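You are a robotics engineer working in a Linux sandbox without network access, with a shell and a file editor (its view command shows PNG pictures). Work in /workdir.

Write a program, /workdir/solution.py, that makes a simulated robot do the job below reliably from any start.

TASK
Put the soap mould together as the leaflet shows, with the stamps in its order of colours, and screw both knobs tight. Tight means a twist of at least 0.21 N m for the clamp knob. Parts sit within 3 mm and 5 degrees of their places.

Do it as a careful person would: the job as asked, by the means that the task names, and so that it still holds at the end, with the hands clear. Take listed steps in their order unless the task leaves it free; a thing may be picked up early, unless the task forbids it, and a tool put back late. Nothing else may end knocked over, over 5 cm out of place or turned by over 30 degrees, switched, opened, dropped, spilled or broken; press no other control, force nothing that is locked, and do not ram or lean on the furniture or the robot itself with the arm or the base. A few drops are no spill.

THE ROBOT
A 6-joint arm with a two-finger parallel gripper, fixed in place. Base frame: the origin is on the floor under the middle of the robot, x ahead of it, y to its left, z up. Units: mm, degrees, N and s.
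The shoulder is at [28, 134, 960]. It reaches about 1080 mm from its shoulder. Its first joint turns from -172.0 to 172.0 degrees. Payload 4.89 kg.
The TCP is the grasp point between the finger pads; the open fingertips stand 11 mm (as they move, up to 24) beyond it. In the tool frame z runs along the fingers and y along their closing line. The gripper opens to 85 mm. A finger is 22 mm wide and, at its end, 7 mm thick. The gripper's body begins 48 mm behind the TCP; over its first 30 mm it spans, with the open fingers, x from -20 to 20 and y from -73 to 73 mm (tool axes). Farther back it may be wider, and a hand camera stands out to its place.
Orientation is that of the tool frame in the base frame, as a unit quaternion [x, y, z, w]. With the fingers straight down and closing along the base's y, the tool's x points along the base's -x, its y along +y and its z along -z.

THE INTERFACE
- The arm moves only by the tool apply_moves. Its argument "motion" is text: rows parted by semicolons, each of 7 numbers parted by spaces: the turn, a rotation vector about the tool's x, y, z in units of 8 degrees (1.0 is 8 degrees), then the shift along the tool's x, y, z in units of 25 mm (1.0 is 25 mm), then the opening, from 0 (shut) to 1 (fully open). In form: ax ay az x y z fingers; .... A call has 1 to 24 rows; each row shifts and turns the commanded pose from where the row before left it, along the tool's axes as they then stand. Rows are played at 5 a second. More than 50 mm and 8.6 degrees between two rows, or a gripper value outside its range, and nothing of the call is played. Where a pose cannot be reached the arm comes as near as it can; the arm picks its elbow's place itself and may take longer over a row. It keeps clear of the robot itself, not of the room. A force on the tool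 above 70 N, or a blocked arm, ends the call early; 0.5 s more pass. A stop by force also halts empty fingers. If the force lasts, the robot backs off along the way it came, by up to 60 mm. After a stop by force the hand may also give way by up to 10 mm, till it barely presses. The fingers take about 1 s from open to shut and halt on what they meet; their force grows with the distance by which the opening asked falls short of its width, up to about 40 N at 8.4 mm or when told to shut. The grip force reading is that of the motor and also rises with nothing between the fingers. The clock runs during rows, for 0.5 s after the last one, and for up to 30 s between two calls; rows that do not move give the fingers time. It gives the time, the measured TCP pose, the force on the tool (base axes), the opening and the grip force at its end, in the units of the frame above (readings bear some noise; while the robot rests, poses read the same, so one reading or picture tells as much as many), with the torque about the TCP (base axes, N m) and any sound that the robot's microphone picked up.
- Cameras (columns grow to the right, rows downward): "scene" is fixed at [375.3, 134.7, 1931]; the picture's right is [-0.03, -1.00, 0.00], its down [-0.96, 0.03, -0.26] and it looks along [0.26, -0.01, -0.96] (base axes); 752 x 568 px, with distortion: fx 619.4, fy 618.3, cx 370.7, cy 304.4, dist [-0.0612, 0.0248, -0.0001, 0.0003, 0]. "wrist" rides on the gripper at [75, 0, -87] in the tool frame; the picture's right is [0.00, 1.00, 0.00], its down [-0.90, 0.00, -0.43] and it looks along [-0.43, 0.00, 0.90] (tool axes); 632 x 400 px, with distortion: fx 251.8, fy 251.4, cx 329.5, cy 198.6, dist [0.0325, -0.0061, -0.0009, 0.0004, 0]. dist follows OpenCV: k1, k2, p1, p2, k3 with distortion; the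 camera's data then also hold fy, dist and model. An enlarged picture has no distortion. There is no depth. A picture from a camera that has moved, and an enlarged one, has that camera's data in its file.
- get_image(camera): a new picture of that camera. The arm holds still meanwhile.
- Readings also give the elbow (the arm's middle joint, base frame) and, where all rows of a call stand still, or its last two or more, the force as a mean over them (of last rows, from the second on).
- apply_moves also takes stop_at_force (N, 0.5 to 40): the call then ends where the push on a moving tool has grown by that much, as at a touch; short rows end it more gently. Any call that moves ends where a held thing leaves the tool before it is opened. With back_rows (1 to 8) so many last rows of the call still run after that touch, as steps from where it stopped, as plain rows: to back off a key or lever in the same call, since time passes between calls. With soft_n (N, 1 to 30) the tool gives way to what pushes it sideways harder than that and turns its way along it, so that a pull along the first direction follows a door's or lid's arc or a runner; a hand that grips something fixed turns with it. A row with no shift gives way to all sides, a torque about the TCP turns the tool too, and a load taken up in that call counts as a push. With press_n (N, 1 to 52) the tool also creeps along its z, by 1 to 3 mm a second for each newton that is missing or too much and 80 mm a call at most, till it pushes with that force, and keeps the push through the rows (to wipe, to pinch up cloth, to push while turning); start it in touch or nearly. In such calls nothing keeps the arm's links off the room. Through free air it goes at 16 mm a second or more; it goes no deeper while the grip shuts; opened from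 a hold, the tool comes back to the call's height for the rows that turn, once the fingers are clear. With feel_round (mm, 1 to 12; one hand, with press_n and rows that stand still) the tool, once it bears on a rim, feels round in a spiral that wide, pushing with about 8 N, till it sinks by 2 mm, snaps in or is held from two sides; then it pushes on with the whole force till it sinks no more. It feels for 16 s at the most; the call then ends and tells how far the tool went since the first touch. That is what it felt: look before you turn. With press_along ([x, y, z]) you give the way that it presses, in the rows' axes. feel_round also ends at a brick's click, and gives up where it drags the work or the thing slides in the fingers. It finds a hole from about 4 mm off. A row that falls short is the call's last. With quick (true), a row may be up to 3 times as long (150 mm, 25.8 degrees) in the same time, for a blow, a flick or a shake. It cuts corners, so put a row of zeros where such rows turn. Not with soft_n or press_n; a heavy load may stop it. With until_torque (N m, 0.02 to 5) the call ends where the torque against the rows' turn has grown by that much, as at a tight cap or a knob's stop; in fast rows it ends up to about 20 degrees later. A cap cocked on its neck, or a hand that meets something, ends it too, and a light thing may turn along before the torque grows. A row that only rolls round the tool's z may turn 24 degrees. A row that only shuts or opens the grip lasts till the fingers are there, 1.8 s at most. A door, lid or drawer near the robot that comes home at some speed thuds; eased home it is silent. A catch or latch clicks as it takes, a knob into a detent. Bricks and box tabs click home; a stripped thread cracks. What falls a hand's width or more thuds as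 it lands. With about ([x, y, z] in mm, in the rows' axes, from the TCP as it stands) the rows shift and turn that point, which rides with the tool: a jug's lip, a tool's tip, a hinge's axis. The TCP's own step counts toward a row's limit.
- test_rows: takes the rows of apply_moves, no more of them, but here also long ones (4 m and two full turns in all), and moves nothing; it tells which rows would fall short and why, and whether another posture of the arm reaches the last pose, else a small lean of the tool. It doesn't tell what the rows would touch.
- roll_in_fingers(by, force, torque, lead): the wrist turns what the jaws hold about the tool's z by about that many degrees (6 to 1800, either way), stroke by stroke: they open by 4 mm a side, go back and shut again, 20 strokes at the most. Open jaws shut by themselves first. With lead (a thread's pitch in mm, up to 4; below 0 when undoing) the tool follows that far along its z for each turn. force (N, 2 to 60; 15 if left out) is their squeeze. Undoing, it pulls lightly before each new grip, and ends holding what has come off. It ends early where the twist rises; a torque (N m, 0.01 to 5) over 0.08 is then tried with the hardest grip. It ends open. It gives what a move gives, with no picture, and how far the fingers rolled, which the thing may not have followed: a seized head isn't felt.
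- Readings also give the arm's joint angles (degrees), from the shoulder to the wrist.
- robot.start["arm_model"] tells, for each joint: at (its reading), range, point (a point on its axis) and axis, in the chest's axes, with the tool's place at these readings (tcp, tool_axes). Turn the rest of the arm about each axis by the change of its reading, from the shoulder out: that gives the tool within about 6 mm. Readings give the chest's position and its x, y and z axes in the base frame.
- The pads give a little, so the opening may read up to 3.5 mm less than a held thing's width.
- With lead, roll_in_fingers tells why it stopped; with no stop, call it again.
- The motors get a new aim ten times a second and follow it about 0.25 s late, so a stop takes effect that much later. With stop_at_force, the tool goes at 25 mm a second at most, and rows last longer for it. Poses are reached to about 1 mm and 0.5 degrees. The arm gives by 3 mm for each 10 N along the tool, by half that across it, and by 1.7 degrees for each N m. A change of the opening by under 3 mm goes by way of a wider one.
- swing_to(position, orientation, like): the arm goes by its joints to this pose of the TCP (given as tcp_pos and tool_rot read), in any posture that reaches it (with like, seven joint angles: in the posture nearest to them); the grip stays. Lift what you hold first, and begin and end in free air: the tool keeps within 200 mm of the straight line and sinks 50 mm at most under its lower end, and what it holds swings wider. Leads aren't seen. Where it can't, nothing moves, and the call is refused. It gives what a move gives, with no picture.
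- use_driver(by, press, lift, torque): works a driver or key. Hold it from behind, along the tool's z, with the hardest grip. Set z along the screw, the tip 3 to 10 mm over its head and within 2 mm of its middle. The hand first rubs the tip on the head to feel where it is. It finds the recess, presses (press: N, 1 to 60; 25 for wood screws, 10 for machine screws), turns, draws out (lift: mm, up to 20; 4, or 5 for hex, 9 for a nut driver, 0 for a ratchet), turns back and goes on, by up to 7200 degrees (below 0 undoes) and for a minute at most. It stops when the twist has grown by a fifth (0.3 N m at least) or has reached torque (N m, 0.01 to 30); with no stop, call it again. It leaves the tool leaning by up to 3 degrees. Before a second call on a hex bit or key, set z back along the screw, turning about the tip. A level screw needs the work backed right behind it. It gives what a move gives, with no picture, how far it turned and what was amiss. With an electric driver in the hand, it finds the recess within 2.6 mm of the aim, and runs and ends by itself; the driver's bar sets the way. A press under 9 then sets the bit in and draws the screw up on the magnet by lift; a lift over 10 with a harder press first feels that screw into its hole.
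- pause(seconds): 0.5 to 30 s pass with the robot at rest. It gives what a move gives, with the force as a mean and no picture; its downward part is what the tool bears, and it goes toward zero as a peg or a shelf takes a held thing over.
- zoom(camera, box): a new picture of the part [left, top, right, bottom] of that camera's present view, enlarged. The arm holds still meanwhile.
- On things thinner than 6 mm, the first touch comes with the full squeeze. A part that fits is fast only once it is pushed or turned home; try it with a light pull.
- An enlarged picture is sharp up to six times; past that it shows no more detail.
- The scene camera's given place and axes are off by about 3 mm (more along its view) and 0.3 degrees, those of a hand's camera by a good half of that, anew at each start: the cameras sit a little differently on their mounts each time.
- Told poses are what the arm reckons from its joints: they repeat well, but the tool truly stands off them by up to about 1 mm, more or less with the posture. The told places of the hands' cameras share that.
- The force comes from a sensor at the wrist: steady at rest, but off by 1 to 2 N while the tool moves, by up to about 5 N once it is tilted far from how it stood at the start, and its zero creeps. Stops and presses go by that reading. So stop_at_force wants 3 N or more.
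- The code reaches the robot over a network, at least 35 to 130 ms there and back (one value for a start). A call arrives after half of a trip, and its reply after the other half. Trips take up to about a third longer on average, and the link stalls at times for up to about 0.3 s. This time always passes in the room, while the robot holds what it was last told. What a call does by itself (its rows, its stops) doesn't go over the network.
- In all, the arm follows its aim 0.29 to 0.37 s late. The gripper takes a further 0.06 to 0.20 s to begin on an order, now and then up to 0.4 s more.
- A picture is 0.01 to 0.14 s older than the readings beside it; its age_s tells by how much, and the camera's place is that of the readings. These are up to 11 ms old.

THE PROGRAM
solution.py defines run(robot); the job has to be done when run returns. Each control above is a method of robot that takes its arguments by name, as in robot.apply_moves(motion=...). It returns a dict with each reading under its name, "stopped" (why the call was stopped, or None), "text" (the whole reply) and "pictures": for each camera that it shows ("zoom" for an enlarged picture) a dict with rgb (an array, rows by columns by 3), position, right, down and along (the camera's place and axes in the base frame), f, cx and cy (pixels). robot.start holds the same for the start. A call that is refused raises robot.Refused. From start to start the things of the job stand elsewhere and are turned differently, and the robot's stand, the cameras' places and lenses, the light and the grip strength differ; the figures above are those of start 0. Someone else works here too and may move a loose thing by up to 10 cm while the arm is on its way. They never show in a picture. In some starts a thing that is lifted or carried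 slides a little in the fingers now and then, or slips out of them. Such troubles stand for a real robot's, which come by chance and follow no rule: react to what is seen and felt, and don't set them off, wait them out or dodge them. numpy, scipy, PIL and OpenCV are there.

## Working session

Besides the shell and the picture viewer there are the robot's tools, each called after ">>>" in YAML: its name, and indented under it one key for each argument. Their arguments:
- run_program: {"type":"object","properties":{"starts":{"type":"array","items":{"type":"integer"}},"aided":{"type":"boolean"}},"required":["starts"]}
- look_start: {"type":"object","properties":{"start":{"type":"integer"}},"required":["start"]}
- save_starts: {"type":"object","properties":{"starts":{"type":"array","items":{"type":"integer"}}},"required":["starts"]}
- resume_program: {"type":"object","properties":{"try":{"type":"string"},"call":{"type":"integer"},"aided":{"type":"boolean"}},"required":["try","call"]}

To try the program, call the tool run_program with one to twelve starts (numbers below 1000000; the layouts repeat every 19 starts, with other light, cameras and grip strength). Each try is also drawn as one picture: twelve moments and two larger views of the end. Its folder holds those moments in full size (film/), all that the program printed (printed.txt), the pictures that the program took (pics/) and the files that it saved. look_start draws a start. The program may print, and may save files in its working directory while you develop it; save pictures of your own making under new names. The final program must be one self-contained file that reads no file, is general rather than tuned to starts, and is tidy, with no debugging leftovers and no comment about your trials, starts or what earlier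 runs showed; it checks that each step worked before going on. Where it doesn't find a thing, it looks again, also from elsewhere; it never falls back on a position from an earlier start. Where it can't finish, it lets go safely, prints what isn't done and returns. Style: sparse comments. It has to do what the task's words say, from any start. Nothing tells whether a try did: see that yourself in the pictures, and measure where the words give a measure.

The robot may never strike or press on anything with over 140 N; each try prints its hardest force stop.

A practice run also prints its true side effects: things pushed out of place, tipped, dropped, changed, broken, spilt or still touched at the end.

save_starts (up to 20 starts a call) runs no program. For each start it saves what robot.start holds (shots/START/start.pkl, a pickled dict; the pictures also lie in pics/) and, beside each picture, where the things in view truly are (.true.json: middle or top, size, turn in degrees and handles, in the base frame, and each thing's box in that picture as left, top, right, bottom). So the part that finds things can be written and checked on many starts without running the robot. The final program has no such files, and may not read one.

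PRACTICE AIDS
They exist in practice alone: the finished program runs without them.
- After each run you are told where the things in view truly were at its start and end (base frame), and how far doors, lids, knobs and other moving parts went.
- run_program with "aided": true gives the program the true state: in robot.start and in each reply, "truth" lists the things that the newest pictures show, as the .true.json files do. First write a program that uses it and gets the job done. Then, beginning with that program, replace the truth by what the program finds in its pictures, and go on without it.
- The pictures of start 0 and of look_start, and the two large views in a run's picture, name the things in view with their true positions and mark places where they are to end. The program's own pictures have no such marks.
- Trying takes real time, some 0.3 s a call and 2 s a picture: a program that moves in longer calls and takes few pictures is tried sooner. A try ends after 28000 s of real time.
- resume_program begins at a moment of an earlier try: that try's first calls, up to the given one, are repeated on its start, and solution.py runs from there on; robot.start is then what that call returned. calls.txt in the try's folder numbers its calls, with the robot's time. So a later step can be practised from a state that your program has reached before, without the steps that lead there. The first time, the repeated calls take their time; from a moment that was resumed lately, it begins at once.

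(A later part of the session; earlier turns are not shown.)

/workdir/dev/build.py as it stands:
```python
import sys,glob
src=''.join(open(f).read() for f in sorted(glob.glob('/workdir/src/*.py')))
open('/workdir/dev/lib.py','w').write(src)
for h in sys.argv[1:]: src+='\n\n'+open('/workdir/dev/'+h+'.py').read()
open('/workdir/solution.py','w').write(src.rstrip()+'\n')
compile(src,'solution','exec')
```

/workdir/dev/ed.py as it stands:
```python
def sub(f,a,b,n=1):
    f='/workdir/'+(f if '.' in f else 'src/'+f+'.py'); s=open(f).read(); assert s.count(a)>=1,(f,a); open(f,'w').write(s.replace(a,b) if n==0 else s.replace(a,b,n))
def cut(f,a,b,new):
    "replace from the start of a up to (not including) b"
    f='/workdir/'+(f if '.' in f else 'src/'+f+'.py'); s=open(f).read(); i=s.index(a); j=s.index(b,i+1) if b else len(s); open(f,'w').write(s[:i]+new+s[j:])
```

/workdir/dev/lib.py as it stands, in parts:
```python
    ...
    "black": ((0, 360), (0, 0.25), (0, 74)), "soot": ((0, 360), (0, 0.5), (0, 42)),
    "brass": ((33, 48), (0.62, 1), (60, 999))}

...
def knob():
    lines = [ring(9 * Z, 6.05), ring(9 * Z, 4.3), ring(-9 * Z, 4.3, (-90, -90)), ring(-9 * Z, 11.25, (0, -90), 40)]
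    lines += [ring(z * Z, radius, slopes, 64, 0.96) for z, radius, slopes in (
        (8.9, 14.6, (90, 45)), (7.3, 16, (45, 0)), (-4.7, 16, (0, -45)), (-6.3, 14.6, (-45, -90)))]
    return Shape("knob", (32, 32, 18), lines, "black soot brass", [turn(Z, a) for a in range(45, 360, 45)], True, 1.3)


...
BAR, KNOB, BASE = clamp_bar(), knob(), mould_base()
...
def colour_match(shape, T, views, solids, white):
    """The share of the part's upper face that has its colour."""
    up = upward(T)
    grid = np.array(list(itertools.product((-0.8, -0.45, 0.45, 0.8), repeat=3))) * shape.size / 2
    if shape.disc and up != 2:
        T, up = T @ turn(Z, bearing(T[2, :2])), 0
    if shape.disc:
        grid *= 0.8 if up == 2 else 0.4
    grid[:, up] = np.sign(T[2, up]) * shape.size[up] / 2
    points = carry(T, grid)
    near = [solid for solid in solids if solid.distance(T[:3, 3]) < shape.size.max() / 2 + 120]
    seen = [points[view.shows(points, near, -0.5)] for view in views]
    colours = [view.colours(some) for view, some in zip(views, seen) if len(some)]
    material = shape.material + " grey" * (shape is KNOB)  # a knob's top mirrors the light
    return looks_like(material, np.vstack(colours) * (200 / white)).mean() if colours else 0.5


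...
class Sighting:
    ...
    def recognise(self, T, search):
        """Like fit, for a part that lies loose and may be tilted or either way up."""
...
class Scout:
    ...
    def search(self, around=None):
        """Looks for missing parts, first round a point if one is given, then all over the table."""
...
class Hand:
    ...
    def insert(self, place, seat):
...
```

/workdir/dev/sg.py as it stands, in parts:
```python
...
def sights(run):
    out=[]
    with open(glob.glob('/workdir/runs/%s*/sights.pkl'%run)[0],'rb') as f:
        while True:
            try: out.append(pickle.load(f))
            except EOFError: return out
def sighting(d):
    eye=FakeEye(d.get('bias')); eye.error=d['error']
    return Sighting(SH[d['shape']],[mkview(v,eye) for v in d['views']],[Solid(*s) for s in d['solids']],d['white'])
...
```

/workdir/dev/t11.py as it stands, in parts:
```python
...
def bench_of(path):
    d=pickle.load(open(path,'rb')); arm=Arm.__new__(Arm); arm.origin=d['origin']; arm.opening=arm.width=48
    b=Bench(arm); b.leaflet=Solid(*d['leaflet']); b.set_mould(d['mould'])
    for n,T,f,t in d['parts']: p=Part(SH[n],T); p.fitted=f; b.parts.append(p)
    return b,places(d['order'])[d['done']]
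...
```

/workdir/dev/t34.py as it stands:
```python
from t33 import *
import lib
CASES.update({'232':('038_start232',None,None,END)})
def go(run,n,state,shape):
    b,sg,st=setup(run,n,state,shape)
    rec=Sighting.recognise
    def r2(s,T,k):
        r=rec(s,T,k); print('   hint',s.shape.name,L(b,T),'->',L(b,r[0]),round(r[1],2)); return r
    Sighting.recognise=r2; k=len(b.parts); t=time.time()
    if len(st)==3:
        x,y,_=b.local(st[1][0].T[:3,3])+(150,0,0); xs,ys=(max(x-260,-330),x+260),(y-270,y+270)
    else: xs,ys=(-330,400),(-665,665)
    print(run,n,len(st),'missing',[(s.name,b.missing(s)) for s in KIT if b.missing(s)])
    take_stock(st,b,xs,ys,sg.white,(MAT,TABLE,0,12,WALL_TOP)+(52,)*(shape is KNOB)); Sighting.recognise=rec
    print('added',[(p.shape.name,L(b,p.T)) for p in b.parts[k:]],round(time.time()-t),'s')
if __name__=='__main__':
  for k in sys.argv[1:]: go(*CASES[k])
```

```bash
cd /workdir && cat src/h_job.py
```

```text
# ---------------------------------------------------------------- looking

STATIONS = ((-170, 0), (-170, 380), (40, 380), (40, 0), (40, -380), (-170, -380))
BASE_VIEWS = (((-110, 0, 290), 180, 0), ((-40, 110, 250), 115, 0), ((-60, 0, 230), 180, 12),  # place, heading, pitch
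              ((-40, -110, 250), 255, 0), ((-190, 0, 260), 180, -12))


class Scout:
    """Takes the camera round the bench and keeps the bench's list of parts true."""

    def __init__(self, arm, eye, bench):
        self.arm, self.eye, self.bench = arm, eye, bench
        self.white = self.order = None

    def aim_camera(self, place, heading, pitch):
        """Takes the camera to a place in the mould's frame, or as near to it as there is room."""
        bench = self.bench
        obstacles = Obstacles(bench.solids())
        place, home = carry(bench.frame, place), np.array([520, bench.frame[1, 3], place[2] + bench.frame[2, 3]])
        for share in np.linspace(0, 1, 31):
            T = downward((0, 0, 0), heading + bearing(bench.frame[:3, 0]), pitch - 45 * share * (pitch > 0))
            T = shift(*(place + share * (home - place) - carry(T, CAMERA[:3, 3]))) @ T
            if bench.room(T, obstacles, self.arm.opening) > 22:
                return bench.go(T)
        raise Trouble("there is no clear place to look from")

    def panoramas(self, spots, height):
        stations = []
        for x, y in spots:
            self.aim_camera((x, y, height), 180, 10)
            stations.append(self.eye.panorama())
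        return stations

    def find_mould(self):
        for place in ((580, 220, 1200), (680, 220, 1150), (500, 50, 1150), (500, 400, 1150)):
            self.bench.go(downward(place, 180, 5))
            T = find_base(self.eye.panorama())
            if T is not None:
                return self.bench.set_mould(T)
        raise Trouble("the base is not to be seen")

    def calibrate(self, views):
        """Views of the base from several sides give both its pose and the camera's seat on the hand."""
        slack = (5, 5, 3, 0.3, 0.3, 2)
        T, _ = fit(BASE, self.bench.mould, views[:2], (), slack, 5, (3, 2, 1))
        T, backing = fit(BASE, T, views, (), slack, 0, (4, 3, 2, 1.2, 0.7, 0.5, 0.5), self.eye)
        if backing < 0.6:
            raise Trouble("the base does not look as it should")
        self.bench.set_mould(T)

    def read_leaflet(self):
        frame = self.bench.frame
        for place in ((-90, 0, 400), (-130, -80, 380), (-130, 80, 380), (-40, 0, 430)):
            self.aim_camera(place, 180, -28)
            room = [(x, y, z) for x, z in ((120, TABLE), (370, 240)) for y in (-300, 300)]
            T = find_leaflet(self.eye.shoot(carry(frame, room), 1)[0], frame)
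            if T is not None:
                self.bench.set_leaflet(T)
                plan = read_plan(self.eye.shoot(carry(T, [(x, y, 0) for x in (0, 210) for y in (-50, -150)]), 1)[0], T)
                if plan:
                    self.white, self.order = plan
                    return
        raise Trouble("the leaflet cannot be read")

    def first_look(self):
        self.find_mould()
        views = []
        for place, heading, pitch in BASE_VIEWS:
            self.aim_camera(place, heading, pitch)
            views += self.eye.shoot(carry(self.bench.mould, BASE.edges[:, :3]), 2.2)
        self.calibrate(views)
        self.read_leaflet()
        stations = self.panoramas(STATIONS, 450)
        self.calibrate(views + sum(stations, []))
        take_stock(stations, self.bench, (-290, 330), (-665, 665), self.white, (MAT, TABLE))
        self.search()

    def check_mould(self):
        """The mat can be pushed along the table, and what stands on it goes with it."""
        bench, views = self.bench, []
        for place, heading, pitch in BASE_VIEWS[:2]:
            self.aim_camera(place, heading, pitch)
            views += self.eye.shoot(carry(bench.mould, BASE.edges[:, :3]), 2.2)
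        solids = [part.solid for part in bench.parts]
        fits = [fit(BASE, bench.mould, views, solids, (5, 5, 0.2, 0.05, 0.05, 2), search, (4, 3, 2, 1.2, 0.7, 0.5))
                for search in (0, 10, 30)]
        T, backing = max(fits, key=lambda found: found[1])
        if backing > 0.6 and BASE.stray(T, bench.mould) > 1.2:
            for part in bench.parts:
                if floor_at(bench.local(part.T[:3, 3])) > TABLE:
                    part.T = T @ inv(bench.mould) @ part.T
            bench.set_mould(T)

    def unseated_stamps(self):
        """A part that falls on the mould can knock a fitted stamp off its peg."""
        stamps = [part for part in self.bench.parts if part.fitted and part.shape in STAMPS.values()]
        self.aim_camera((-20, 0, 280), 180, 0)
        views = self.eye.shoot(np.vstack([part.solid.skin(25) for part in stamps]), 3)
        return [part for part in stamps if self.sighting(part, views).fit(part.T, (1, 1, 1, 1, 1, 1))[1] < 0.5]

    def search(self, around=None):
        """Looks for missing parts, first round a point if one is given, then all over the table."""
        bench = self.bench
        heights = (MAT, TABLE, 0, 12, WALL_TOP) + (WALL_TOP + 12,) * bench.fitted(BAR)
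        if around is not None and any(map(bench.missing, KIT)):
            x, y, _ = bench.local(around)
            stations = self.panoramas(((x - 60, y - 100), (x - 150, y), (x - 60, y + 100)), 340)
            take_stock(stations, bench, (max(x - 260, -330), x + 260), (y - 270, y + 270), self.white, heights)
        if any(map(bench.missing, KIT)):
            stations = self.panoramas(np.add(STATIONS, np.random.uniform(-50, 50, 2)), 430)
            take_stock(stations, bench, (-330, 400), (-665, 665), self.white, heights)

    def sighting(self, part, views=None):
        """The part in the given views, or from where the hand is."""
        if views is None:
            views = self.eye.shoot(part.solid.skin(25), 2)
        return Sighting(part.shape, views, self.bench.solids(part), self.white)

    def inspect(self, part):
        """Measures a part from close by. If it is no longer there, it is searched for."""
        bench, shape, views = self.bench, part.shape, []
        lower = 25 if upward(part.T) == 0 or shape.disc and upward(part.T) == 1 else 0
        aside = np.random.uniform(-25, 25) * any(old.shape is shape for old in bench.gone)
        for lean, around in ((30 + lower, 35 + aside), (14 + lower, aside - 60)):
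            spots = list(itertools.islice(bench.vantages(part.T[:3, 3], 190 + shape.size[0] / 4, lean, around), 8))
            if spots:
                bench.go(next(filter(bench.route, spots), spots[0]))
                views += self.sighting(part).views
        T, sureness = self.sighting(part, views).recognise(part.T, 4) if views else (None, 0)
        if sureness < np.interp(part.failures, (2, 6), (0.64, 0.8)):
            bench.forget(part)
            raise Trouble("a %s is not where it was" % shape.name)
        part.T = T

    def measure_hold(self):
        """Sees how the held part sits in the fingers. False if that is not to be made out."""
        bench, part = self.bench, self.bench.held
        part.T = self.arm.T @ bench.hold
        skin = part.solid.skin(25)
        sighting = self.sighting(part, self.eye.shoot(np.vstack([skin, skin - 6 * Z]), 2))
        if not sighting.views:
            return False
        hold, sureness = sighting.held(bench.hold)
        if sureness > 0.6:
            bench.hold = hold
        return sureness > 0.6


# ---------------------------------------------------------------- handling

# Steps of a board's leading corner at the slot's mouth: shares of the start's offsets along and across and of the
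# push along, millimetres across and up, and shares of the roll and pitch.
TIP_IN = ((1, 1, 0, 0, 6, 1, 1), (1, 1, 0, 0, 1, 1, 1), (1, 1, 0, 0, -2, 1, 1), (1, 1, 0, 0, -2.5, 1, 1),
          (0, 1, 0, 0, -2.5, 1, 1), (0, 1, 1, 0, -2.5, 1, 1), (0, 1, 1, 0, -2.5, 1, 0.5), (0, 1, 1, 0, -2.5, 1, 0),
          (0, 1, 1, 0, -3, 1, 0), (0, 0, 1, 0, -3.5, 1, 0), (0, 0, 1, 1.2, -3.5, 1, 0), (0, 0, 1, 1.2, -3.5, 1, 0),
          (0, 0, 1, 1.2, -3.5, 0.66, 0), (0, 0, 1, 1.2, -3.5, 0.33, 0), (0, 0, 1, 1.2, -3.5, 0, 0),
          (0, 0, 1, 1, -4, -0.1, 0), (0, 0, 0, 0, -5, 0, 0), (0, 0, 0, 0, -7, 0, 0), (0, 0, 0, 0, -7, 0, 0))
DROP_HEIGHT, GROOVE_NUDGE, DRAG_PRESS = 11.0, 1.5, 6.0
WEDGING = 2.3  # the force along a board that tells that its end has missed the slot
THREAD_PITCH, THREAD_START, TIGHT = 1.25, 9.0, 0.35


class Hand:
    """Picks parts up, puts them down and fits them."""

    def __init__(self, robot, arm, bench, scout):
        self.robot, self.arm, self.bench, self.scout = robot, arm, bench, scout
        self.grip = None

    def holding(self):
        return self.grip.width - min(4.5, 0.6 * self.grip.width) < self.arm.width < self.grip.width + 2.5

    def check_hold(self):
        if not self.holding():
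            raise Trouble("the %s has left the fingers" % self.bench.held.shape.name)

    def reach_in(self, tool, shallow=False):
        """Takes the open fingers straight ahead to this pose, but not into anything."""
        arm = self.arm
        arm.settle(tool @ shift(z=4 - APPROACH), 0.5)
        before = arm.still()
        arm.move(tool @ shift(z=2.5 * shallow), stride=4 if shallow else 45, stop_at_force=8, rest=2)
        push = (before - arm.force) @ tool[:3, 2]
        if gap(arm.T, tool)[2] > 2.5:
            raise Trouble("the fingers met something on their way in")
        if push > 2:
            arm.aim = arm.T
            arm.move(arm.T @ shift(z=-0.2 * push - 0.6))

    def shut(self, part, grip, tool):
        arm = self.arm
        arm.set_fingers(grip.width - 14 if grip.shallow else 0)  # the tips come forward as the fingers shut
        arm.still()
        self.grip = grip
        if not self.holding():
            raise Trouble("the fingers did not close on the %s" % part.shape.name)
        offset = gap(tool, arm.T)
        self.bench.held, self.bench.hold = part, shift(-offset[0], 0, -offset[2]) @ grip.hold

    def pick(self, part, move):
        arm, bench, grip = self.arm, self.bench, move.grip
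        opening, way = way_in(part.shape, move.start, grip)
        if abs(arm.width - opening) > 1.5:
            arm.set_fingers(opening)
        bench.go(way[0] @ shift(z=-APPROACH))
        slack = np.r_[0.3 + 1.2 * (np.abs(part.T[2, :3]) < 0.7), 0.3, 0.3, 0.5]
        T, sureness = self.scout.sighting(part).fit(part.T, slack, by_colour=not part.shape.disc)
        if sureness < 0.6 or apart(T, part.T)[0] > 3:
            raise Trouble("a %s is not where it was" % part.shape.name)
        way, part.T = [T @ inv(part.T) @ tool for tool in way], T
        self.reach_in(way[0], grip.shallow)
        if len(way) > 1:
            arm.play(way[1:-1])
            arm.opening = grip.width + 2
            arm.move(way[-1], rest=1)
        self.shut(part, grip, way[-1])
        inside = (np.abs(bench.local(T[:3, 3])[:2]) < BASE.size[:2] / 2).all()
        lift = np.clip(25 + bench.mould[2, 3] + WALL_TOP * inside - T[2, 3], 25, 50)
        if not arm.move(raised(arm.aim, 12), raised(arm.aim, lift), stride=12, rest=1):
            raise Trouble("the %s did not come up" % part.shape.name)
        self.check_hold()
        self.scout.measure_hold()

    def drag(self, part, tool, way):
        """Draws a part along with the shut fingertips pressed on it."""
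        arm = self.arm
        arm.set_fingers(0)
        self.bench.go(raised(tool, APPROACH))
        arm.move(raised(tool, -3), stride=6, stop_at_force=4, rest=1)
        arm.move(shift(*way) @ arm.aim, stride=3, press_n=DRAG_PRESS)
        arm.aim, part.T = arm.T, shift(*way) @ part.T
        arm.move(raised(arm.T, APPROACH + 10), stride=14)

    def true_up(self, side, inward):
        """Grips a fitted side where it belongs, which sets it upright, and presses it to one wall of its groove."""
        bench, planner = self.bench, Planner(self.bench, side, None)
        grips = [Grip(grip.hold, grip.width, 30, grip.cost) for grip in grips_of(SIDE) if grip.hold[2, 2] < -0.999]
        grip = min(grips, key=lambda grip: grip.cost + planner.best_start(side.T, grip)[0])
        cost, start = planner.best_start(side.T, grip)
        if cost < np.inf:
            tool = start @ inv(grip.hold)
            self.arm.set_fingers(grip.width + grip.play)
            bench.go(tool @ shift(z=-APPROACH))
            self.reach_in(tool)
            self.shut(side, grip, tool)
            self.arm.move(shift(*GROOVE_NUDGE * (1 if inward else -1) * start[:3, 1]) @ tool)
            self.push_home(tool)
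            self.let_go()

    def present(self, T, height):
        """Takes the held part to some height over T. True if it is seen how it then sits in the fingers."""
        self.bench.go(raised(T, height) @ inv(self.bench.hold))
        self.check_hold()
        return self.scout.measure_hold()

    def skirt(self, seat):
        """Carries the held part round the front of the mould, rather than over its open cells."""
        bench = self.bench
        start, goal = (bench.local(T[:3, 3])[1] for T in (bench.held.T, seat))
        if start * goal < 0:
            for y in np.sign([start, goal]) * 200:
                corner = pose(seat[:3, :3], carry(bench.frame, (-140, y, STUD_TOP + 10))) @ inv(bench.hold)
                if bench.route(corner):
                    bench.go(corner, rest=0)

    def let_go(self):
        arm, bench = self.arm, self.bench
        arm.aim = arm.T
        bench.held.T = arm.T @ bench.hold
        bench.held = None
        arm.set_fingers(self.grip.width + min(self.grip.play, 10))
        arm.move(arm.aim @ shift(z=-APPROACH - 10), stride=14, rest=1)

    def set_down(self, T):
        arm, bench = self.arm, self.bench
        if bench.held.shape.thin and upward(T) != 1:
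            for _ in range(3):
                self.present(T, 25 + RACK_HEIGHT)
                tool = T @ inv(bench.hold)
                arm.settle(raised(tool, 12 + RACK_HEIGHT))
                self.push_home(tool, (1.8, 2.8))
                if arm.T[2, 3] - tool[2, 3] < RACK_HEIGHT - 3:
                    break
            arm.move(raised(arm.T, -10), stride=2.5, stop_at_force=12, rest=1)
        else:
            self.present(T, 25)
            tool = T @ inv(bench.hold)
            arm.settle(raised(tool, 12), 1)
            arm.move(raised(tool, -2), stride=2.5, stop_at_force=5, rest=2)
            self.check_hold()
        self.let_go()

    def push_home(self, tool, wiggles=()):
        """Lowers the held part, with wiggles of these radii where it catches. True if it gets down to this height."""
        arm = self.arm
        for radius in (*wiggles, None):
            arm.move(pose(tool[:3, :3], (*arm.aim[:2, 3], tool[2, 3] - 2.5)), stride=4, stop_at_force=10, rest=2)
            self.check_hold()
            height = arm.T[2, 3] - tool[2, 3]
            if height < 1.8 or not radius:
                return height < 1.8
            middle = raised(tool, height - 2.5)
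            circles = zip(np.linspace(0.8, radius, 18), np.arange(18) * np.pi / 3)
            arm.play([shift(r * np.cos(a), r * np.sin(a)) @ middle for r, a in circles] + [middle])

    def check_slide(self, hold, limit):
        """The held part should still sit as it did."""
        bench = self.bench
        seen, bench.hold = bench.hold, hold
        if bench.held.shape.stray(hold, seen) > limit:
            raise Trouble("the %s has slid in the fingers" % bench.held.shape.name)

    def tip_in(self, place, seat):
        """Feeds the held board into its slots corner first. False if it is left riding on their rims."""
        arm, hold = self.arm, self.bench.hold
        along, across, push = place.tipping[2:]
        arm.travel(tipped(place, seat, -along, -across, 12, 1, 1) @ inv(hold), rest=2)
        before = arm.force
        arm.play([tipped(place, seat, c * push - a * along, y - b * across, z, roll, pitch) @ inv(hold)
                  for a, b, c, y, z, roll, pitch in TIP_IN])
        self.check_hold()
        if place.shape is SIDE:
            return arm.move(shift(*-GROOVE_NUDGE * seat[:3, 1]) @ arm.aim)
        self.scout.measure_hold()
        self.check_slide(hold, 3.5)
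        return (arm.force - before)[2] < 10

    def drop_in(self, seat):
        """Lets a board fall the last bit, as pushing it from the fingers could lever a side; then presses on it."""
        arm, part = self.arm, self.bench.held
        self.let_go()
        opening, top = arm.opening, seat[2, 3] + part.shape.size[2] / 2 + tip_length(0)
        tool = pose((swing(arm.T[:3, 2], -Z) @ arm.T)[:3, :3], (*(seat @ inv(self.bench.hold))[:2, 3], top))
        arm.set_fingers(0)
        arm.move(raised(tool, DROP_HEIGHT + 2))
        arm.move(raised(tool, -2), stride=4, stop_at_force=8, rest=2)
        part.T = raised(seat, arm.T[2, 3] - top)
        arm.aim = arm.T
        arm.move(raised(tool, 26))
        arm.set_fingers(opening)

    def insert(self, place, seat):
        arm, bench, shape = self.arm, self.bench, place.shape
        if shape is KNOB:
            self.skirt(seat)
        for attempt in range(3 if shape.disc else 2):
            aim, hold = shift(*np.random.uniform(-0.7, 0.7, 2) * (attempt > 0)) @ seat, bench.hold
            if not self.present(aim, place.mouth + (14 if shape.disc else 24)):
                raise Trouble("the %s does not sit in the fingers as it should" % shape.name)
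            if shape.thin:  # seen edge-on, it shows that it has slid but hardly how
                self.check_slide(hold, 2.2)
            tool = aim @ inv(bench.hold)
            if bench.room(tool, Obstacles(bench.solids()), self.grip.width + 4) < -2:
                raise Trouble("the %s has slid too far in the fingers" % shape.name)
            if shape is KNOB:
                level = swing(tool[:3, 2], -Z) @ tool
                tool = shift(*(aim[:3, 3] + THREAD_START * Z - (level @ bench.hold)[:3, 3])) @ level
            if not place.tipping:
                arm.settle(raised(tool, place.mouth + 4 - THREAD_START * (shape is KNOB)))
            wiggles = (1.0,) if shape in BOARDS else (1.8,) if shape is BAR else (1.8, 2.8)
            falls = shape in (END, LONG, SHORT)
            entered, before = not place.tipping or self.tip_in(place, aim), arm.force
            home = entered and self.push_home(raised(tool, DROP_HEIGHT * falls), wiggles)
            wedged = falls and abs((arm.force - before) @ seat[:3, 0]) > WEDGING
            if home and not wedged:
                return self.screw(seat) if shape is KNOB else self.drop_in(seat) if falls else self.let_go()
            arm.aim = arm.T
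            arm.move(raised(arm.T, 4), raised(arm.T, place.mouth + 14 - arm.T[2, 3] + tool[2, 3]), stride=10)
            if wedged:
                break
        raise Jam("the %s does not go in" % shape.name)

    def screw(self, seat):
        """Turns the held knob down its stud until the twist says that it is tight."""
        arm, bench = self.arm, self.bench
        knob, stopped = bench.held, None
        for _ in range(6):
            stopped = arm.read(self.robot.roll_in_fingers(by=900, force=25, torque=TIGHT, lead=THREAD_PITCH))["stopped"]
            if stopped:
                break
        knob.tight = "twist" in (stopped or "")
        self.let_go()
        knob.T = pose(seat[:3, :3], (*seat[:2, 3], knob.T[2, 3]))

    def recover(self):
        """Leaves the hand empty and clear after some trouble."""
        arm, bench = self.arm, self.bench
        arm.aim = arm.T
        arm.still()
        if bench.held and not self.holding():
            bench.held.T = arm.T @ bench.hold
            bench.forget(bench.held)
            bench.held = None
        if bench.held:
            foot = carry(arm.T @ bench.hold, bench.held.shape.solid.skin(400))[:, 2].min()
            rise = bench.mould[2, 3] + STUD_TOP + 10 - foot
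            arm.move(raised(arm.T, np.clip(rise, 0, 70)), stride=12, stop_at_force=25)
            self.set_down(Planner(bench, bench.held, None).parking(Grip(bench.hold, self.grip.width, 7, shallow=True)))
        else:
            if self.grip and arm.opening < self.grip.width:
                arm.set_fingers(arm.width + 12)
            if bench.room(arm.T, Obstacles(bench.solids()), arm.width) < 25:
                arm.move(arm.T @ shift(z=-APPROACH), stride=14, stop_at_force=15)

    def abandon(self):
        """Lowers a part that is still held onto whatever is under it, and lets go."""
        if self.bench.held:
            self.arm.move(raised(self.arm.T, -350), stride=10, stop_at_force=6, rest=1)
            self.let_go()


# ---------------------------------------------------------------- the job

ROUNDS = 18  # tries for each place
REFITS = 4  # how often a place may be filled anew


class Job:
    def __init__(self, robot):
        self.arm = Arm(robot)
        self.bench = Bench(self.arm)
        self.scout = Scout(self.arm, Eye(robot, self.arm), self.bench)
        self.hand = Hand(robot, self.arm, self.bench, self.scout)
        self.mishaps = Trouble, robot.Refused
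        self.left, self.last, self.filled = None, None, {}

    def seated(self, part, place):
        seat = self.bench.mould @ place.T
        if part.shape.disc:
            off, tilt = np.linalg.norm(part.T[:3, 3] - seat[:3, 3]), angle(part.T[:3, 2], seat[:3, 2])
        else:
            off, tilt = min((apart(part.T @ twin, seat) for twin in part.shape.twins), key=lambda pair: pair[1])
        return off < 2.4 and tilt < 4 and (part.tight or part.shape is not KNOB)

    def choose(self, place):
        bench = self.bench
        if any(part.shape is place.shape for part in bench.gone) and bench.missing(place.shape):
            self.scout.search([part for part in bench.gone if part.shape is place.shape][-1].T[:3, 3])
        elif bench.missing(place.shape):
            self.scout.search()
        loose = [part for part in bench.parts if part.shape is place.shape and not part.fitted]
        if not loose:
            bench.gone = [part for part in bench.gone if part.shape is not place.shape]
            raise Trouble("no %s is to be seen" % place.shape.name)

        def rank(part):
            spot = bench.local(part.T[:3, 3])
            distance = np.linalg.norm(spot - place.T[:3, 3])
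            return (distance > 20, floor_at(spot) < 0, part.failures, part is not self.last, upward(part.T) != 2,
                    distance)

        return min(loose, key=rank)

    def clear_away(self, part, poses, margin):
        """Puts aside the loose part that lies nearest to this one in these poses. False if none is moved."""
        bench = self.bench
        points = np.vstack([carry(T, part.shape.solid.skin(5)) for T in poses])
        others = [other for other in bench.parts if other is not part and not other.fitted]
        for other in sorted(others, key=lambda other: other.solid.distance(points).min()):
            if other.solid.distance(points).min() < margin:
                self.scout.inspect(other)
                move = Planner(bench, other, None, points).next_move()
                if move:
                    self.hand.pick(other, move)
                    self.hand.set_down(move.end)
                    return True
        return False

    def bring(self, part, place):
        """One grip toward filling the place with this part. True if it has been put in."""
        hand, seat = self.hand, self.bench.mould @ place.T
        if self.clear_away(part, [raised(seat, height) for height in range(0, 90, 15)], 1):
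            return False
        planner = Planner(self.bench, part, place)
        move = planner.next_move()
        drag = (not move or len(part.missed) > 1) and planner.drag()
        if drag or not move:
            part.missed.clear()
            flat = part.shape in BOARDS and upward(part.T) == 1
            if drag:
                hand.drag(part, *drag)
            elif part.failures < 2 or not self.clear_away(
                    part, [part.T, seat] + [planner.overhanging(OVERHANG_SPOTS[0])] * flat, ELBOW_ROOM):
                raise Trouble("there is no room to grip a %s" % part.shape.name)
            return False
        stuck = part.shape in (END, SHORT) and apart(part.T, seat)[0] < 20
        part.missed.append(move.start @ inv(move.grip.hold))
        hand.pick(part, move)
        part.missed.clear()
        if not move.final:
            hand.set_down(move.end)
            part.failures -= 1
            return False
        if stuck:
            raise Jam("the %s was stuck between the sides" % part.shape.name)
        hand.insert(place, move.end)
        return True

    def advance(self, place):
        """True once a part is seen to sit in the place."""
        part = self.last = self.choose(place)
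        part.failures += 1
        self.arm.opening = place.shape.size[1] + 14
        self.scout.inspect(part)
        if not self.seated(part, place):
            if not self.bring(part, place):
                return False
            part.T, sureness = self.scout.sighting(part).fit(part.T, (1.2, 1.2, 1.2, 1.5, 1.5, 1.5))
            if sureness < 0.7 or not self.seated(part, place):
                return False
        part.T, part.fitted, self.filled[part] = self.bench.mould @ place.T, True, place
        return True

    def square_sides(self, inward):
        """A side that leans a little in its groove keeps the other parts out."""
        for part in self.bench.parts:
            if part.shape is SIDE and part.fitted:
                seat = part.T
                self.hand.true_up(part, inward)
                part.T = seat

    def fill(self, place):
        """Fits a part in this place. Gives the number of troubles on the way."""
        troubles, mended, squared = 0, 0, place.shape is not BAR or self.bench.fitted(BAR)
        for _ in range(ROUNDS):
            try:
                if mended < troubles:
                    self.hand.recover()
                    if troubles % 3 == 0 or not squared:
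                        self.scout.check_mould()
                mended = troubles
                if not squared:
                    squared = True
                    self.square_sides(place.shape is BAR)
                if self.advance(place):
                    return troubles
            except self.mishaps as trouble:
                print("Trying again: %s." % trouble)
                troubles += 1
                squared &= not isinstance(trouble, Jam)
        raise Trouble("the %s could not be fitted" % place.shape.name)

    def survey(self, look):
        for _ in range(3):
            try:
                return look()
            except self.mishaps as trouble:
                print("Looking again: %s." % trouble)
        raise Trouble("the bench cannot be made out")

    def assemble(self):
        self.survey(self.scout.first_look)
        self.left = places(self.scout.order)
        for _ in range(len(self.left) + REFITS):
            troubles = self.fill(self.left[0])
            self.left.pop(0)
            if troubles or not self.left:
                for part in self.survey(self.scout.unseated_stamps):
                    part.fitted = False
                    self.left.insert(0, self.filled[part])
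            if not self.left:
                return

    def put_back(self):
        if self.bench.held:
            self.hand.recover()

    def stand_clear(self):
        if self.bench.room(self.arm.T, Obstacles(self.bench.solids()), FULL_OPEN) > 5:
            self.arm.opening = FULL_OPEN
        self.bench.go(downward((450, 230, 1090), 180))


def run(robot):
    job = Job(robot)
    for stage in (job.assemble, job.put_back, job.hand.abandon, job.stand_clear):
        try:
            stage()
        except Exception as error:  # whatever goes wrong, the hand must still let go and stand clear
            print("Stopped: %s." % error)
    if job.left is None:
        print("Not done: no part is fitted.")
    elif job.left:
        print("Not done: %s." % ", ".join(place.shape.name for place in job.left))
    else:
        print("The mould is together and both knobs are tight.")
```

```bash
cd /workdir && cat dev/t37.py; echo ------; cat dev/t41.py; echo ------; cat dev/t4.py; echo -----; cat dev/t44.py; sed -n 95,160p src/f_find.py; ls runs | tail -30; nproc
```

```text
from t11 import *
from sg import sights, sighting
def replay(run,n,verbose=True):
    S=sights(run); d=S[n]; sg=sighting(d); b,pl=bench_of(sorted(glob.glob('runs/%s*/state*.pkl'%run))[0])
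    f=Sighting.fit
    def f2(s,T,slack,*a,**k):
        r=f(s,T,slack,*a,**k)
        if verbose: print('  ',p6(inv(b.frame)@T).round(1),'->',p6(inv(b.frame)@r[0]).round(1),'%.2f'%r[1],'slots %.1f'%s.slots_shown(r[0]),'strict %.1f/%.1f'%tally(traces_of(s.shape,r[0],s.views,s.solids),r[0],True),slack)
        return r
    Sighting.fit=f2; r=sg.recognise(d['T0'],4); Sighting.fit=f
    print(run,n,d['shape'],L(b,d['T0']),'->',p6(inv(b.frame)@r[0]).round(1),'%.2f'%r[1]); return b,sg,r
if __name__=='__main__':
    for n in sys.argv[2].split(','): replay(sys.argv[1],int(n),len(sys.argv)<4)
------
from t34 import *
for a in sys.argv[1:]:
    run,n,st,sh=a.split(','); go(run,int(n),st,globals()[sh])
------
from ld import *
import lib
W=pickle.load(open('dev/leaf.pkl','rb'))
lib.DEBUG='-v' in sys.argv
for s in [int(a) for a in sys.argv[1:] if a!='-v']:
    o,d=surv(s); F=o['F']; t=time.time()
    b=Bench(None); b.set_mould(o['M']); b.set_leaflet(W[s][0])
    take_stock(d["survey"],b,(-290,330),(-665,665),W[s][1],(MAT,TABLE))
    errs=[]
    for tr in o['truth']:
        p=min(b.parts,key=lambda p:np.linalg.norm(p.T[:3,3]-tr['centre'])); e=p.T[:3,3]-tr['centre']
        tilt=angle(p.T[:3,2],Z); errs.append((e,tilt,tr,p))
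    m=np.median([e[0] for e in errs],axis=0)
    print(s,round(time.time()-t),'s missing',[(sh.name,b.missing(sh)) for sh in KIT if b.missing(sh)],'bias',m,[(tr['name'],(e-m).round(1).tolist(),round(tilt),tr['tilt']) for e,tilt,tr,p in errs if np.abs(e-m).max()>2 or min(abs(tilt-tr['tilt']),abs(180-tilt-tr['tilt']))>3 or (tilt>100 and p.shape not in (SIDE,END))],flush=True)
    pickle.dump([(p.shape.name,p.T) for p in b.parts],open('dev/stock%d.pkl'%s,'wb'))
-----
from t33 import *
b,sg,st=setup('040_start232',124,'18',KNOB); s=Sighting(KNOB,sg.views,b.solids(),sg.white)
f=Sighting.fit
def f2(s,T,slack,*a,**k):
    r=f(s,T,slack,*a,**k); print('  ',p6(inv(b.frame)@T).round(1),'->',p6(inv(b.frame)@r[0]).round(1),'%.2f'%r[1],'col %.2f'%colour_match(KNOB,r[0],s.views,s.solids,s.white),slack); return r
Sighting.fit=f2
r=s.recognise(b.frame@shift(-30,91,30),4); print(L(b,r[0]),r[1])
ims=[draw(v,[(KNOB,r[0])],s.solids,1) for v in sg.views if v.frames(v.project(r[0][:3,3]))]
ims=[cv2.resize(cv2.getRectSubPix(im,(100,100),tuple(map(float,v.project(r[0][:3,3])))),None,fx=4,fy=4) for im,v in zip(ims,[v for v in sg.views if v.frames(v.project(r[0][:3,3]))])]
vw.sheet(ims,'s',3)
for v in sg.views:
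    p=carry(r[0],[(x,y,9*np.sign(r[0][2,2])) for x,y in ((7,0),(-7,0),(0,7),(0,-7),(13.5,0),(-13.5,0),(0,13.5))])
    if v.frames(v.project(p)).all(): print(np.round(hsv(v.colours(p)*200/s.white).T,2).tolist())
        for step in (-10, 8):
            points = carry(leaflet_pose(0, 0, yaw), np.add(rim, step * np.array(outward))) + places[:, None]
            pixels = view.project(carry(frame, points)).astype(np.float32)
            lead = lead - np.sign(step) * cv2.remap(pale, pixels[..., 0], pixels[..., 1], cv2.INTER_LINEAR,
                                                    borderMode=cv2.BORDER_REPLICATE).mean(1)
        if lead.max() > best[0]:
            best = lead.max(), frame @ leaflet_pose(*places[lead.argmax(), :2], yaw)
    T, backing = fit(LEAFLET, best[1], [view], slack=(6, 6, 6, 1, 2, 2), reaches=(7, 4, 2.5, 1.5))
    return T if backing > 0.5 else None


def read_plan(view, leaflet):
    """The paper's colour, and the stamps' colours peg by peg, from the panel that shows the mould from above."""
    xs, ys = np.arange(10, 195, 0.5), np.arange(-62, -140, -0.5)
    panel = view.colours(carry(leaflet, np.stack(np.broadcast_arrays(xs, ys[:, None], 0), -1)))
    white = np.percentile(panel, 80, axis=(0, 1))
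    hue, saturation, value = hsv(panel / white * 200)
    found = patches(ndimage.binary_fill_holes((saturation > 0.3) & (value > 25)), 8000)
    if len(found) != 1:
        return None
    low, high = np.percentile(found[0], [0.5, 99.5], axis=0)
    red = found[0][(np.abs((hue + 182) % 360 - 180) < 12)[tuple(found[0].T)] & (saturation > 0.55)[tuple(found[0].T)]]
    if len(red) < 100:
        return None
    way = np.sign(np.median(red[:, 0]) - (low + high)[0] / 2)
    hues = []
    for peg in PEGS:
        row, column = np.rint((low + high) / 2 - way * (high - low) * peg / BASE.size[:2]).astype(int)
        hues.append(hsv(np.mean(panel[row - 5:row + 6, column - 5:column + 6] / white * 200, axis=(0, 1)))[0])
    order = [min(HUES, key=lambda colour: abs((h - HUES[colour] + 180) % 360 - 180)) for h in hues]
    return (white, order) if all(order.count(colour) == KIT[STAMPS[colour]] for colour in HUES) else None


def looks_like(materials, rgb):
    hue, saturation, value = hsv(rgb)
    return np.any([((hue - h0) % 360 <= h1 - h0) & (s0 <= saturation) & (saturation <= s1)
                   & (v0 <= value) & (value <= v1)
                   for (h0, h1), (s0, s1), (v0, v1) in map(MATERIALS.get, materials.split())], axis=0)


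class Layer:
    """The table as the pictures from several places show it at one height: what lies at that height agrees."""
    GRAIN = 1.5

    def __init__(self, stations, frame, xs, ys, white):
        self.frame = frame
        self.mosaics = [Mosaic(views, frame, xs, ys, self.GRAIN) for views in stations]
        self.count = np.maximum(sum(mosaic.valid.astype(np.float32) for mosaic in self.mosaics), 1)
        self.edges = sum(mosaic.edge_field() for mosaic in self.mosaics) / self.count[..., None]
        self.white = white

    def masks(self, material):
        return [looks_like(material, mosaic.rgb * (200 / self.white)) & mosaic.valid for mosaic in self.mosaics]

    def share(self, material):
        return sum(mask / self.count for mask in self.masks(material))

    def lines(self):
        """The middles and directions of the straight edges."""
        lines, segments = [], sum((mosaic.segments for mosaic in self.mosaics), [])
        for a, b in sorted(segments, key=lambda ends: -np.linalg.norm(ends[0] - ends[1])):
            repeats = (np.linalg.norm((a + b) / 2 - middle) < 40 and np.abs(([a, b] - middle) @ across).max() < 1.2
                       for middle, _, across in lines)
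            if np.linalg.norm(b - a) * self.GRAIN > 35 and not any(repeats):
                along = unit(b - a)
039_start232
039_start234
039_start235
039_start237
039_start238
039_start240
039_start241
039_start242
039_start244
039_start246
040_start230
040_start232
040_start234
040_start235
040_start237
040_start238
040_start240
040_start241
040_start242
040_start246
041_start300
041_start301
041_start302
041_start303
041_start304
041_start305
041_start306
041_start307
041_start308
041_start309
2
```

```bash
cd /workdir && grep -n -i "knob" runs/041_start302/log.txt | head -40; cat dev/hook_log.py 2>/dev/null || ls dev
```

```text
191: 639  878.4 PLACE 18 knob
192: 643  882.9   inspect#113 knob [-260.1 -100.   -17.6    0.1   -0.   -11.4] [ 0.  -0.2  0.6] 0.92
200: 670 1098.4 PLACE 19 knob
201: 674 1104.6   inspect#118 knob [-155.  -442.8   -8.8    0.    -0.    15.7] [0.2 0.3 0.3] 0.90
209: 702 1319.0   inspect#123 knob [  -1.1 -138.9   61.4   -0.     0.2    9. ] [-1.2  0.4 -5.1] 0.87
build.py
cal.pkl
cal10.pkl
collect.py
drop.py
dropx.py
e1.py
e2.py
e3.py
e4.py
e5.py
e6.py
ed.py
ex_head.py
exh.py
exi.py
fast.py
flip.py
holds.py
ld.py
leaf.pkl
lf.sh
lg.sh
lib.py
log.py
m1.py
m2.py
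meas.py
mem.py
order.py
pushes.py
r.py
sg.py
st_bars.pkl
st_cal.pkl
st_ends.pkl
st_knob.pkl
st_long.pkl
st_shorts.pkl
st_side.pkl
st_sides.pkl
stock19.pkl
stock20.pkl
stock21.pkl
stock22.pkl
stock23.pkl
stock24.pkl
stock25.pkl
stock26.pkl
stock27.pkl
stock28.pkl
stock29.pkl
stock30.pkl
stock31.pkl
stock32.pkl
stock33.pkl
stock34.pkl
stock35.pkl
stock36.pkl
stock37.pkl
t1.py
t10.py
t11.py
t12.py
t13.py
t14.py
t15.py
t16.py
t17.py
t18.py
t19.py
t2.py
t20.py
t21.py
t22.py
t23.py
t24.py
t25.py
t26.py
t27.py
t28.py
t3.py
t30.py
t31.py
t32.py
t33.py
t34.py
t35.py
t36.py
t37.py
t38.py
t39.py
t4.py
t40.py
t41.py
t42.py
t43.py
t44.py
t5.py
t6.py
t7.py
t8.py
t9.py
tmp.pkl
tmp.py
tmp2.pkl
unused.py
vw.py
x1.py
x2.py
```

```bash
cd /workdir && cat dev/sg.py dev/t11.py; cat > dev/t45.py <<'E'
from t11 import *
from sg import sights, sighting
import re
for run in sys.argv[1:]:
    S=sights(run); b,pl=bench_of(sorted(glob.glob('runs/%s*/state*.pkl'%run))[0])
    out=[]
    for line in open(glob.glob('runs/%s*/log.txt'%run)[0]):
        m=re.search(r'inspect#(\d+) knob.* ([\d.]+)$',line.strip())
        if m:
            d=S[int(m.group(1))]; sg=sighting(d); r=sg.recognise(d['T0'],4)
            out.append('#%s old %s new %.2f col %.2f up %.0f'%(m.group(1),m.group(2),r[1],colour_match(KNOB,r[0],sg.views,sg.solids,sg.white),r[0][2,2]))
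    print(run,' | '.join(out),flush=True)
E
(./py dev/t45.py 041_start300 041_start301 041_start302 041_start303 041_start304 > /tmp/a.txt 2>&1 &) ; ./py dev/t45.py 041_start305 041_start306 041_start307 041_start308 041_start309; sleep 5; cat /tmp/a.txt
```

```text
from ld import *
SH={s.name:s for s in KIT}
def sights(run):
    out=[]
    with open(glob.glob('/workdir/runs/%s*/sights.pkl'%run)[0],'rb') as f:
        while True:
            try: out.append(pickle.load(f))
            except EOFError: return out
def sighting(d):
    eye=FakeEye(d.get('bias')); eye.error=d['error']
    return Sighting(SH[d['shape']],[mkview(v,eye) for v in d['views']],[Solid(*s) for s in d['solids']],d['white'])
def show(run,ns,name='s',cols=2,k=1,marks=True):
    S=sights(run); ims=[]
    for n in ns:
        d=S[n]; sg=sighting(d)
        for v in sg.views:
            im=draw(v,[(sg.shape,d['T'])] if marks else [],sg.solids,k); cv2.putText(im,'#%d %s'%(n,d['tag']),(5,15),0,.5,(255,0,0)); ims.append(im)
    vw.sheet(ims,name,cols)
if __name__=='__main__':
    show(sys.argv[1],[int(a) for a in sys.argv[2].split(',')],cols=int(sys.argv[3]) if len(sys.argv)>3 else 2,marks=len(sys.argv)<5)
from ld import *
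SH={s.name:s for s in KIT}
def bench_of(path):
    d=pickle.load(open(path,'rb')); arm=Arm.__new__(Arm); arm.origin=d['origin']; arm.opening=arm.width=48
    b=Bench(arm); b.leaflet=Solid(*d['leaflet']); b.set_mould(d['mould'])
    for n,T,f,t in d['parts']: p=Part(SH[n],T); p.fitted=f; b.parts.append(p)
    return b,places(d['order'])[d['done']]
def L(b,T): T=inv(b.frame)@T; return p6(T).round()
def chain(b,p,pl):
    for k in range(6):
        t=time.time(); m=Planner(b,p,pl).next_move()
        if not m: print('  NONE',round(time.time()-t)); return
        print('  ','F' if m.final else 'stage','c%.1f'%m.cost,'hold',m.grip.hold[:3,3].round(),'play',m.grip.play,'sh',m.grip.shallow,'tool',L(b,m.start@inv(m.grip.hold))[3:],'->',L(b,m.end@inv(m.grip.hold))[3:],'part',L(b,m.end),round(time.time()-t),'s')
        p.T=m.end
        if m.final: return
if __name__=='__main__':
  for st in ('021_start49/state13','021_start49/state15','021_start49/state12','021_start46/state14'):
    b,pl=bench_of('runs/%s.pkl'%st); p=[p for p in b.parts if p.shape is pl.shape and not p.fitted][0]; print(st,pl.shape.name); chain(b,p,pl)
    p.T=b.frame@shift(-170,240,MAT+2)@turn(Z,20)@turn(X,90); print(' flat'); chain(b,p,pl)
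041_start305 #96 old 0.93 new 0.94 col 1.00 up 1 | #101 old 0.93 new 0.93 col 0.84 up 1 | #106 old 0.90 new 0.91 col 0.81 up 1
041_start306 #96 old 0.83 new 0.84 col 0.81 up 1 | #100 old 0.86 new 0.87 col 1.00 up 1 | #105 old 0.88 new 0.87 col 0.81 up 1 | #110 old 0.81 new 0.82 col 0.81 up 1
041_start307 #115 old 0.88 new 0.89 col 1.00 up 1 | #120 old 0.86 new 0.85 col 0.81 up 1 | #124 old 0.90 new 0.91 col 1.00 up 1
041_start308 #100 old 0.94 new 0.95 col 1.00 up 1 | #105 old 0.88 new 0.88 col 0.88 up 1 | #106 old 0.89 new 0.90 col 0.84 up 1 | #110 old 0.93 new 0.94 col 1.00 up 1 | #115 old 0.88 new 0.88 col 0.81 up 1
041_start309 #108 old 0.90 new 0.90 col 1.00 up 1 | #113 old 0.89 new 0.90 col 0.81 up 1
041_start300 #116 old 0.87 new 0.88 col 1.00 up 1 | #121 old 0.88 new 0.88 col 0.81 up 1
041_start301 #100 old 0.93 new 0.94 col 0.81 up 1 | #105 old 0.88 new 0.88 col 0.84 up 1 | #106 old 0.94 new 0.94 col 0.94 up 1
041_start302 #113 old 0.92 new 0.93 col 0.84 up 1 | #118 old 0.90 new 0.92 col 0.94 up 1 | #123 old 0.87 new 0.88 col 0.78 up 1
041_start303 #96 old 0.90 new 0.90 col 1.00 up 1 | #101 old 0.87 new 0.87 col 0.91 up 1 | #102 old 0.90 new 0.91 col 1.00 up 1
041_start304 #128 old 0.91 new 0.91 col 1.00 up 1 | #133 old 0.90 new 0.92 col 1.00 up 1 | #138 old 0.84 new 0.85 col 0.78 up 1
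```

```bash
cd /workdir && cat > /tmp/e.py <<'E'
import sys; sys.path.insert(0,'dev')
from ed import *
sub('b_kit','''    "brass": ((33, 48), (0.62, 1), (60, 999))}''','''    "brass": ((33, 48), (0.62, 1), (60, 999)), "glint": ((46, 66), (0.25, 0.6), (190, 999))}''')
sub('f_find','''shape.material + " grey" * (shape is KNOB)  # a knob's top mirrors the light''','''shape.material + " grey glint" * (shape is KNOB)  # a knob's faces mirror the light''')
E
python /tmp/e.py && python dev/build.py log && awk 'length>120 {print FILENAME": "FNR}' src/*.py; (./py dev/t41.py 040_start232,124,18,KNOB 040_start230,57,10,END 040_start234,119,16,BAR > /tmp/a.txt 2>&1 &) ; ./py dev/t41.py 040_start240,129,18,KNOB 040_start235,79,11,END; sleep 20; cat /tmp/a.txt
```

```text
040_start240 129 3 missing [('knob', 1)]
   hint knob [-68. -13.  45.   0.   0.  -0.] -> [-71. -10.  49.   0.  -0.  -5.] 0.91
added [('knob', array([-71., -10.,  49.,   0.,  -0.,  -5.]))] 2 s
040_start235 79 3 missing [('mould end', 1)]
   hint mould end [-9. 53. 30.  0.  0. -3.] -> [-13.  52.  46.  -0.  13.  -3.] 0.53
   hint mould end [ -8. 132.  45.  90.   0. 180.] -> [ -8. 132.  43. -93.   0. 180.] 0.43
   hint mould end [-89.  87.  20.   0.   0.  90.] -> [-92.  86.  23.   6.   1.  90.] 0.47
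   hint mould end [-92.  84.   0.   0.   0. -90.] -> [-92.  83.   2.  -2.   1. -90.] 0.5
   hint mould end [-90.  54.  29. 180.   0.  90.] -> [ -92.   49.   25. -174.    1.   90.] 0.48
   hint mould end [-87.  43.  76.   5.   2.  90.] -> [-87.  35.  60.  -1.   0.  90.] 0.5
   hint mould end [ -13.   52.   40. -177.   17.    4.] -> [-13.  52.  42.   1.  18.   4.] 0.97
   hint mould end [  -5.   58.   24.    4.  -13. -176.] -> [  -7.   60.   23. -169.  -14. -176.] 0.45
added [('mould end', array([-13.,  52.,  42.,   1.,  18.,   4.]))] 14 s
```

```bash
cd /workdir && cat /tmp/a.txt; (./py dev/t4.py 19 20 21 22 23 24 25 26 27 28 > /tmp/t4a.txt 2>&1 &) ; (./py dev/t4.py 29 30 31 32 33 34 35 36 37 > /tmp/t4b.txt 2>&1 &); sleep 560; cat /tmp/t4a.txt /tmp/t4b.txt
```

```text
19 123 s missing [] bias [-2.38  2.95 -0.53] []
20 109 s missing [] bias [ 0.06  0.13 -0.71] []
21 114 s missing [] bias [-1.61  0.47 -0.72] []
22 140 s missing [] bias [-1.05  0.46 -0.87] []
29 112 s missing [] bias [ 0.32 -0.83 -0.81] []
30 138 s missing [] bias [ 1.79  0.57 -0.32] []
31 121 s missing [] bias [-0.79  1.81 -2.13] [('star stamp', [-0.0, -0.5, -2.0], 1, 0)]
32 99 s missing [] bias [-1.26 -0.72 -0.21] []
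```

```bash
cd /workdir && cat /tmp/a.txt; sleep 545; cat /tmp/t4a.txt /tmp/t4b.txt
```

```text
040_start232 124 3 missing [('knob', 1)]
   hint knob [-263.    4.   60.    0.    0.   -0.] -> [-263.    4.   61.   -0.    2.   25.] 0.08
   hint knob [-263.   62.   60.    0.    0.   -0.] -> [-263.   61.   60.   -1.    5.   24.] 0.14
   hint knob [31. 32. 30.  0.  0. -0.] -> [32. 30. 20.  7. -1. 17.] 0.48
   hint knob [27. 31. 45.  0.  0. -0.] -> [32. 28. 21. -0.  0.  4.] 0.49
   hint knob [-263.    1.   45.    0.    0.   -0.] -> [-268.    1.   45.   -1.    7.    4.] 0.03
   hint knob [-263.   55.   45.    0.    0.   -0.] -> [-268.   56.   45.    3.    4.   23.] 0.12
   hint knob [-41. -80.  30.   0.   0.  -0.] -> [-39. -71.  26.  94.  57. 180.] 0.48
   hint knob [-11. 251. -15.   0.   0.  -0.] -> [ -8. 250. -15.  -4.   2.  15.] 0.32
   hint knob [-32.  98.  30.   0.   0.  -0.] -> [-31.  94.  22. 179.   1. -15.] 0.77
   hint knob [-15. 247.   0.   0.   0.  -0.] -> [ -5. 257.  -9.  -4.  -3.  22.] 0.34
   hint knob [22. 31. 60.  0.  0. -0.] -> [22. 32. 59.  5. -4.  5.] 0.37
   hint knob [-263.  -97.   60.    0.    0.   -0.] -> [-263.  -97.   60.    2.    4.    8.] -0.01
   hint knob [-39. -76.  45.   0.   0.  -0.] -> [-31. -72.  11.  18.  84.  80.] 0.53
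   hint knob [-45. -73.  60.   0.   0.  -0.] -> [-44. -70.  15.  95.  61.  -7.] 0.36
   hint knob [-38. 103.  45.   0.   0.  -0.] -> [ -31.   94.   22. -180.   -0.  -13.] 0.75
   hint knob [-41. 181. -15.   0.   0.  -0.] -> [ -42.  173.   -2.  105.   79. -170.] 0.28
added [('knob', array([-31.,  94.,  22., 179.,   1., -15.]))] 23 s
040_start230 57 3 missing [('mould end', 1)]
   hint mould end [-87. -43.  60.   0.   0. -90.] -> [-87. -42.  56.  -4.   1. -90.] 0.68
   hint mould end [ 11. 113.   5.  90.   0.  54.] -> [ 11. 112.  15. 116.   0.  54.] 0.86
   hint mould end [ 89. -13.  45.  90.   0.  89.] -> [ 82.   7.  33. -26.   2.  89.] 0.75
   hint mould end [103. -61.  15.  90.   0.  90.] -> [104. -57.  16. -92.  -1.  88.] 0.5
   hint mould end [ -87.   42.   56. -176.   -1.   90.] -> [-87.  43.  55.   5.  -0.  90.] 0.64
   hint mould end [ -87.  -11.   56. -176.    0.   90.] -> [-88.  -7.  60.   2.   0.  90.] 0.59
   hint mould end [   8.  114.   14. -107.   -2. -126.] -> [  10.  113.   14.   59.   -0. -126.] 0.91
   hint mould end [  81.  178.   47. -152.  -10.  -95.] -> [  78.  164.   48. -148.   -7.  -93.] 0.51
added [('mould end', array([  10.,  113.,   14.,   59.,   -0., -126.]))] 14 s
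040_start234 119 3 missing [('clamp bar', 1)]
   hint clamp bar [ 47. -34.  32.  90.   0. 174.] -> [ 47. -35.  35.  93.   0. 175.] 0.76
   hint clamp bar [ 46. -51.  32.  90.   0. 174.] -> [ 46. -50.  35. -93.   0. 175.] 0.63
   hint clamp bar [ 46. -38.  50.   0.   0.  -4.] -> [ 47. -43.  43.   0.  -0.  -6.] 0.94
   hint clamp bar [ 67. -52.   2.  90.   0.  -5.] -> [ 65. -51.   4. -90.  -1.  -5.] 0.53
added [('clamp bar', array([ 47., -43.,  43.,   0.,  -0.,  -6.]))] 15 s
19 123 s missing [] bias [-2.38  2.95 -0.53] []
20 109 s missing [] bias [ 0.06  0.13 -0.71] []
21 114 s missing [] bias [-1.61  0.47 -0.72] []
22 140 s missing [] bias [-1.05  0.46 -0.87] []
23 129 s missing [] bias [-0.27 -1.13  0.18] []
24 92 s missing [] bias [0.74 0.11 0.67] []
25 103 s missing [] bias [ 0.67  0.66 -1.85] []
26 114 s missing [] bias [ 2.5  -0.53 -0.38] []
27 98 s missing [] bias [-1.35 -1.43  0.73] [('star stamp', [-0.2, 0.7, 1.3], 3, 0)]
29 112 s missing [] bias [ 0.32 -0.83 -0.81] []
30 138 s missing [] bias [ 1.79  0.57 -0.32] []
31 121 s missing [] bias [-0.79  1.81 -2.13] [('star stamp', [-0.0, -0.5, -2.0], 1, 0)]
32 99 s missing [] bias [-1.26 -0.72 -0.21] []
33 181 s missing [] bias [-0.5  -0.24  1.21] [('ring stamp', [-1.0, 1.5, 3.9], 9, 0)]
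34 109 s missing [] bias [ 1.88  1.33 -1.52] []
35 115 s missing [] bias [ 0.38 -1.44 -1.22] []
36 112 s missing [] bias [ 2.46 -1.06  0.11] []
37 111 s missing [] bias [ 0.16 -1.11 -0.3 ] [('star stamp', [-1.2, -0.5, 0.0], 25, 29)]
```

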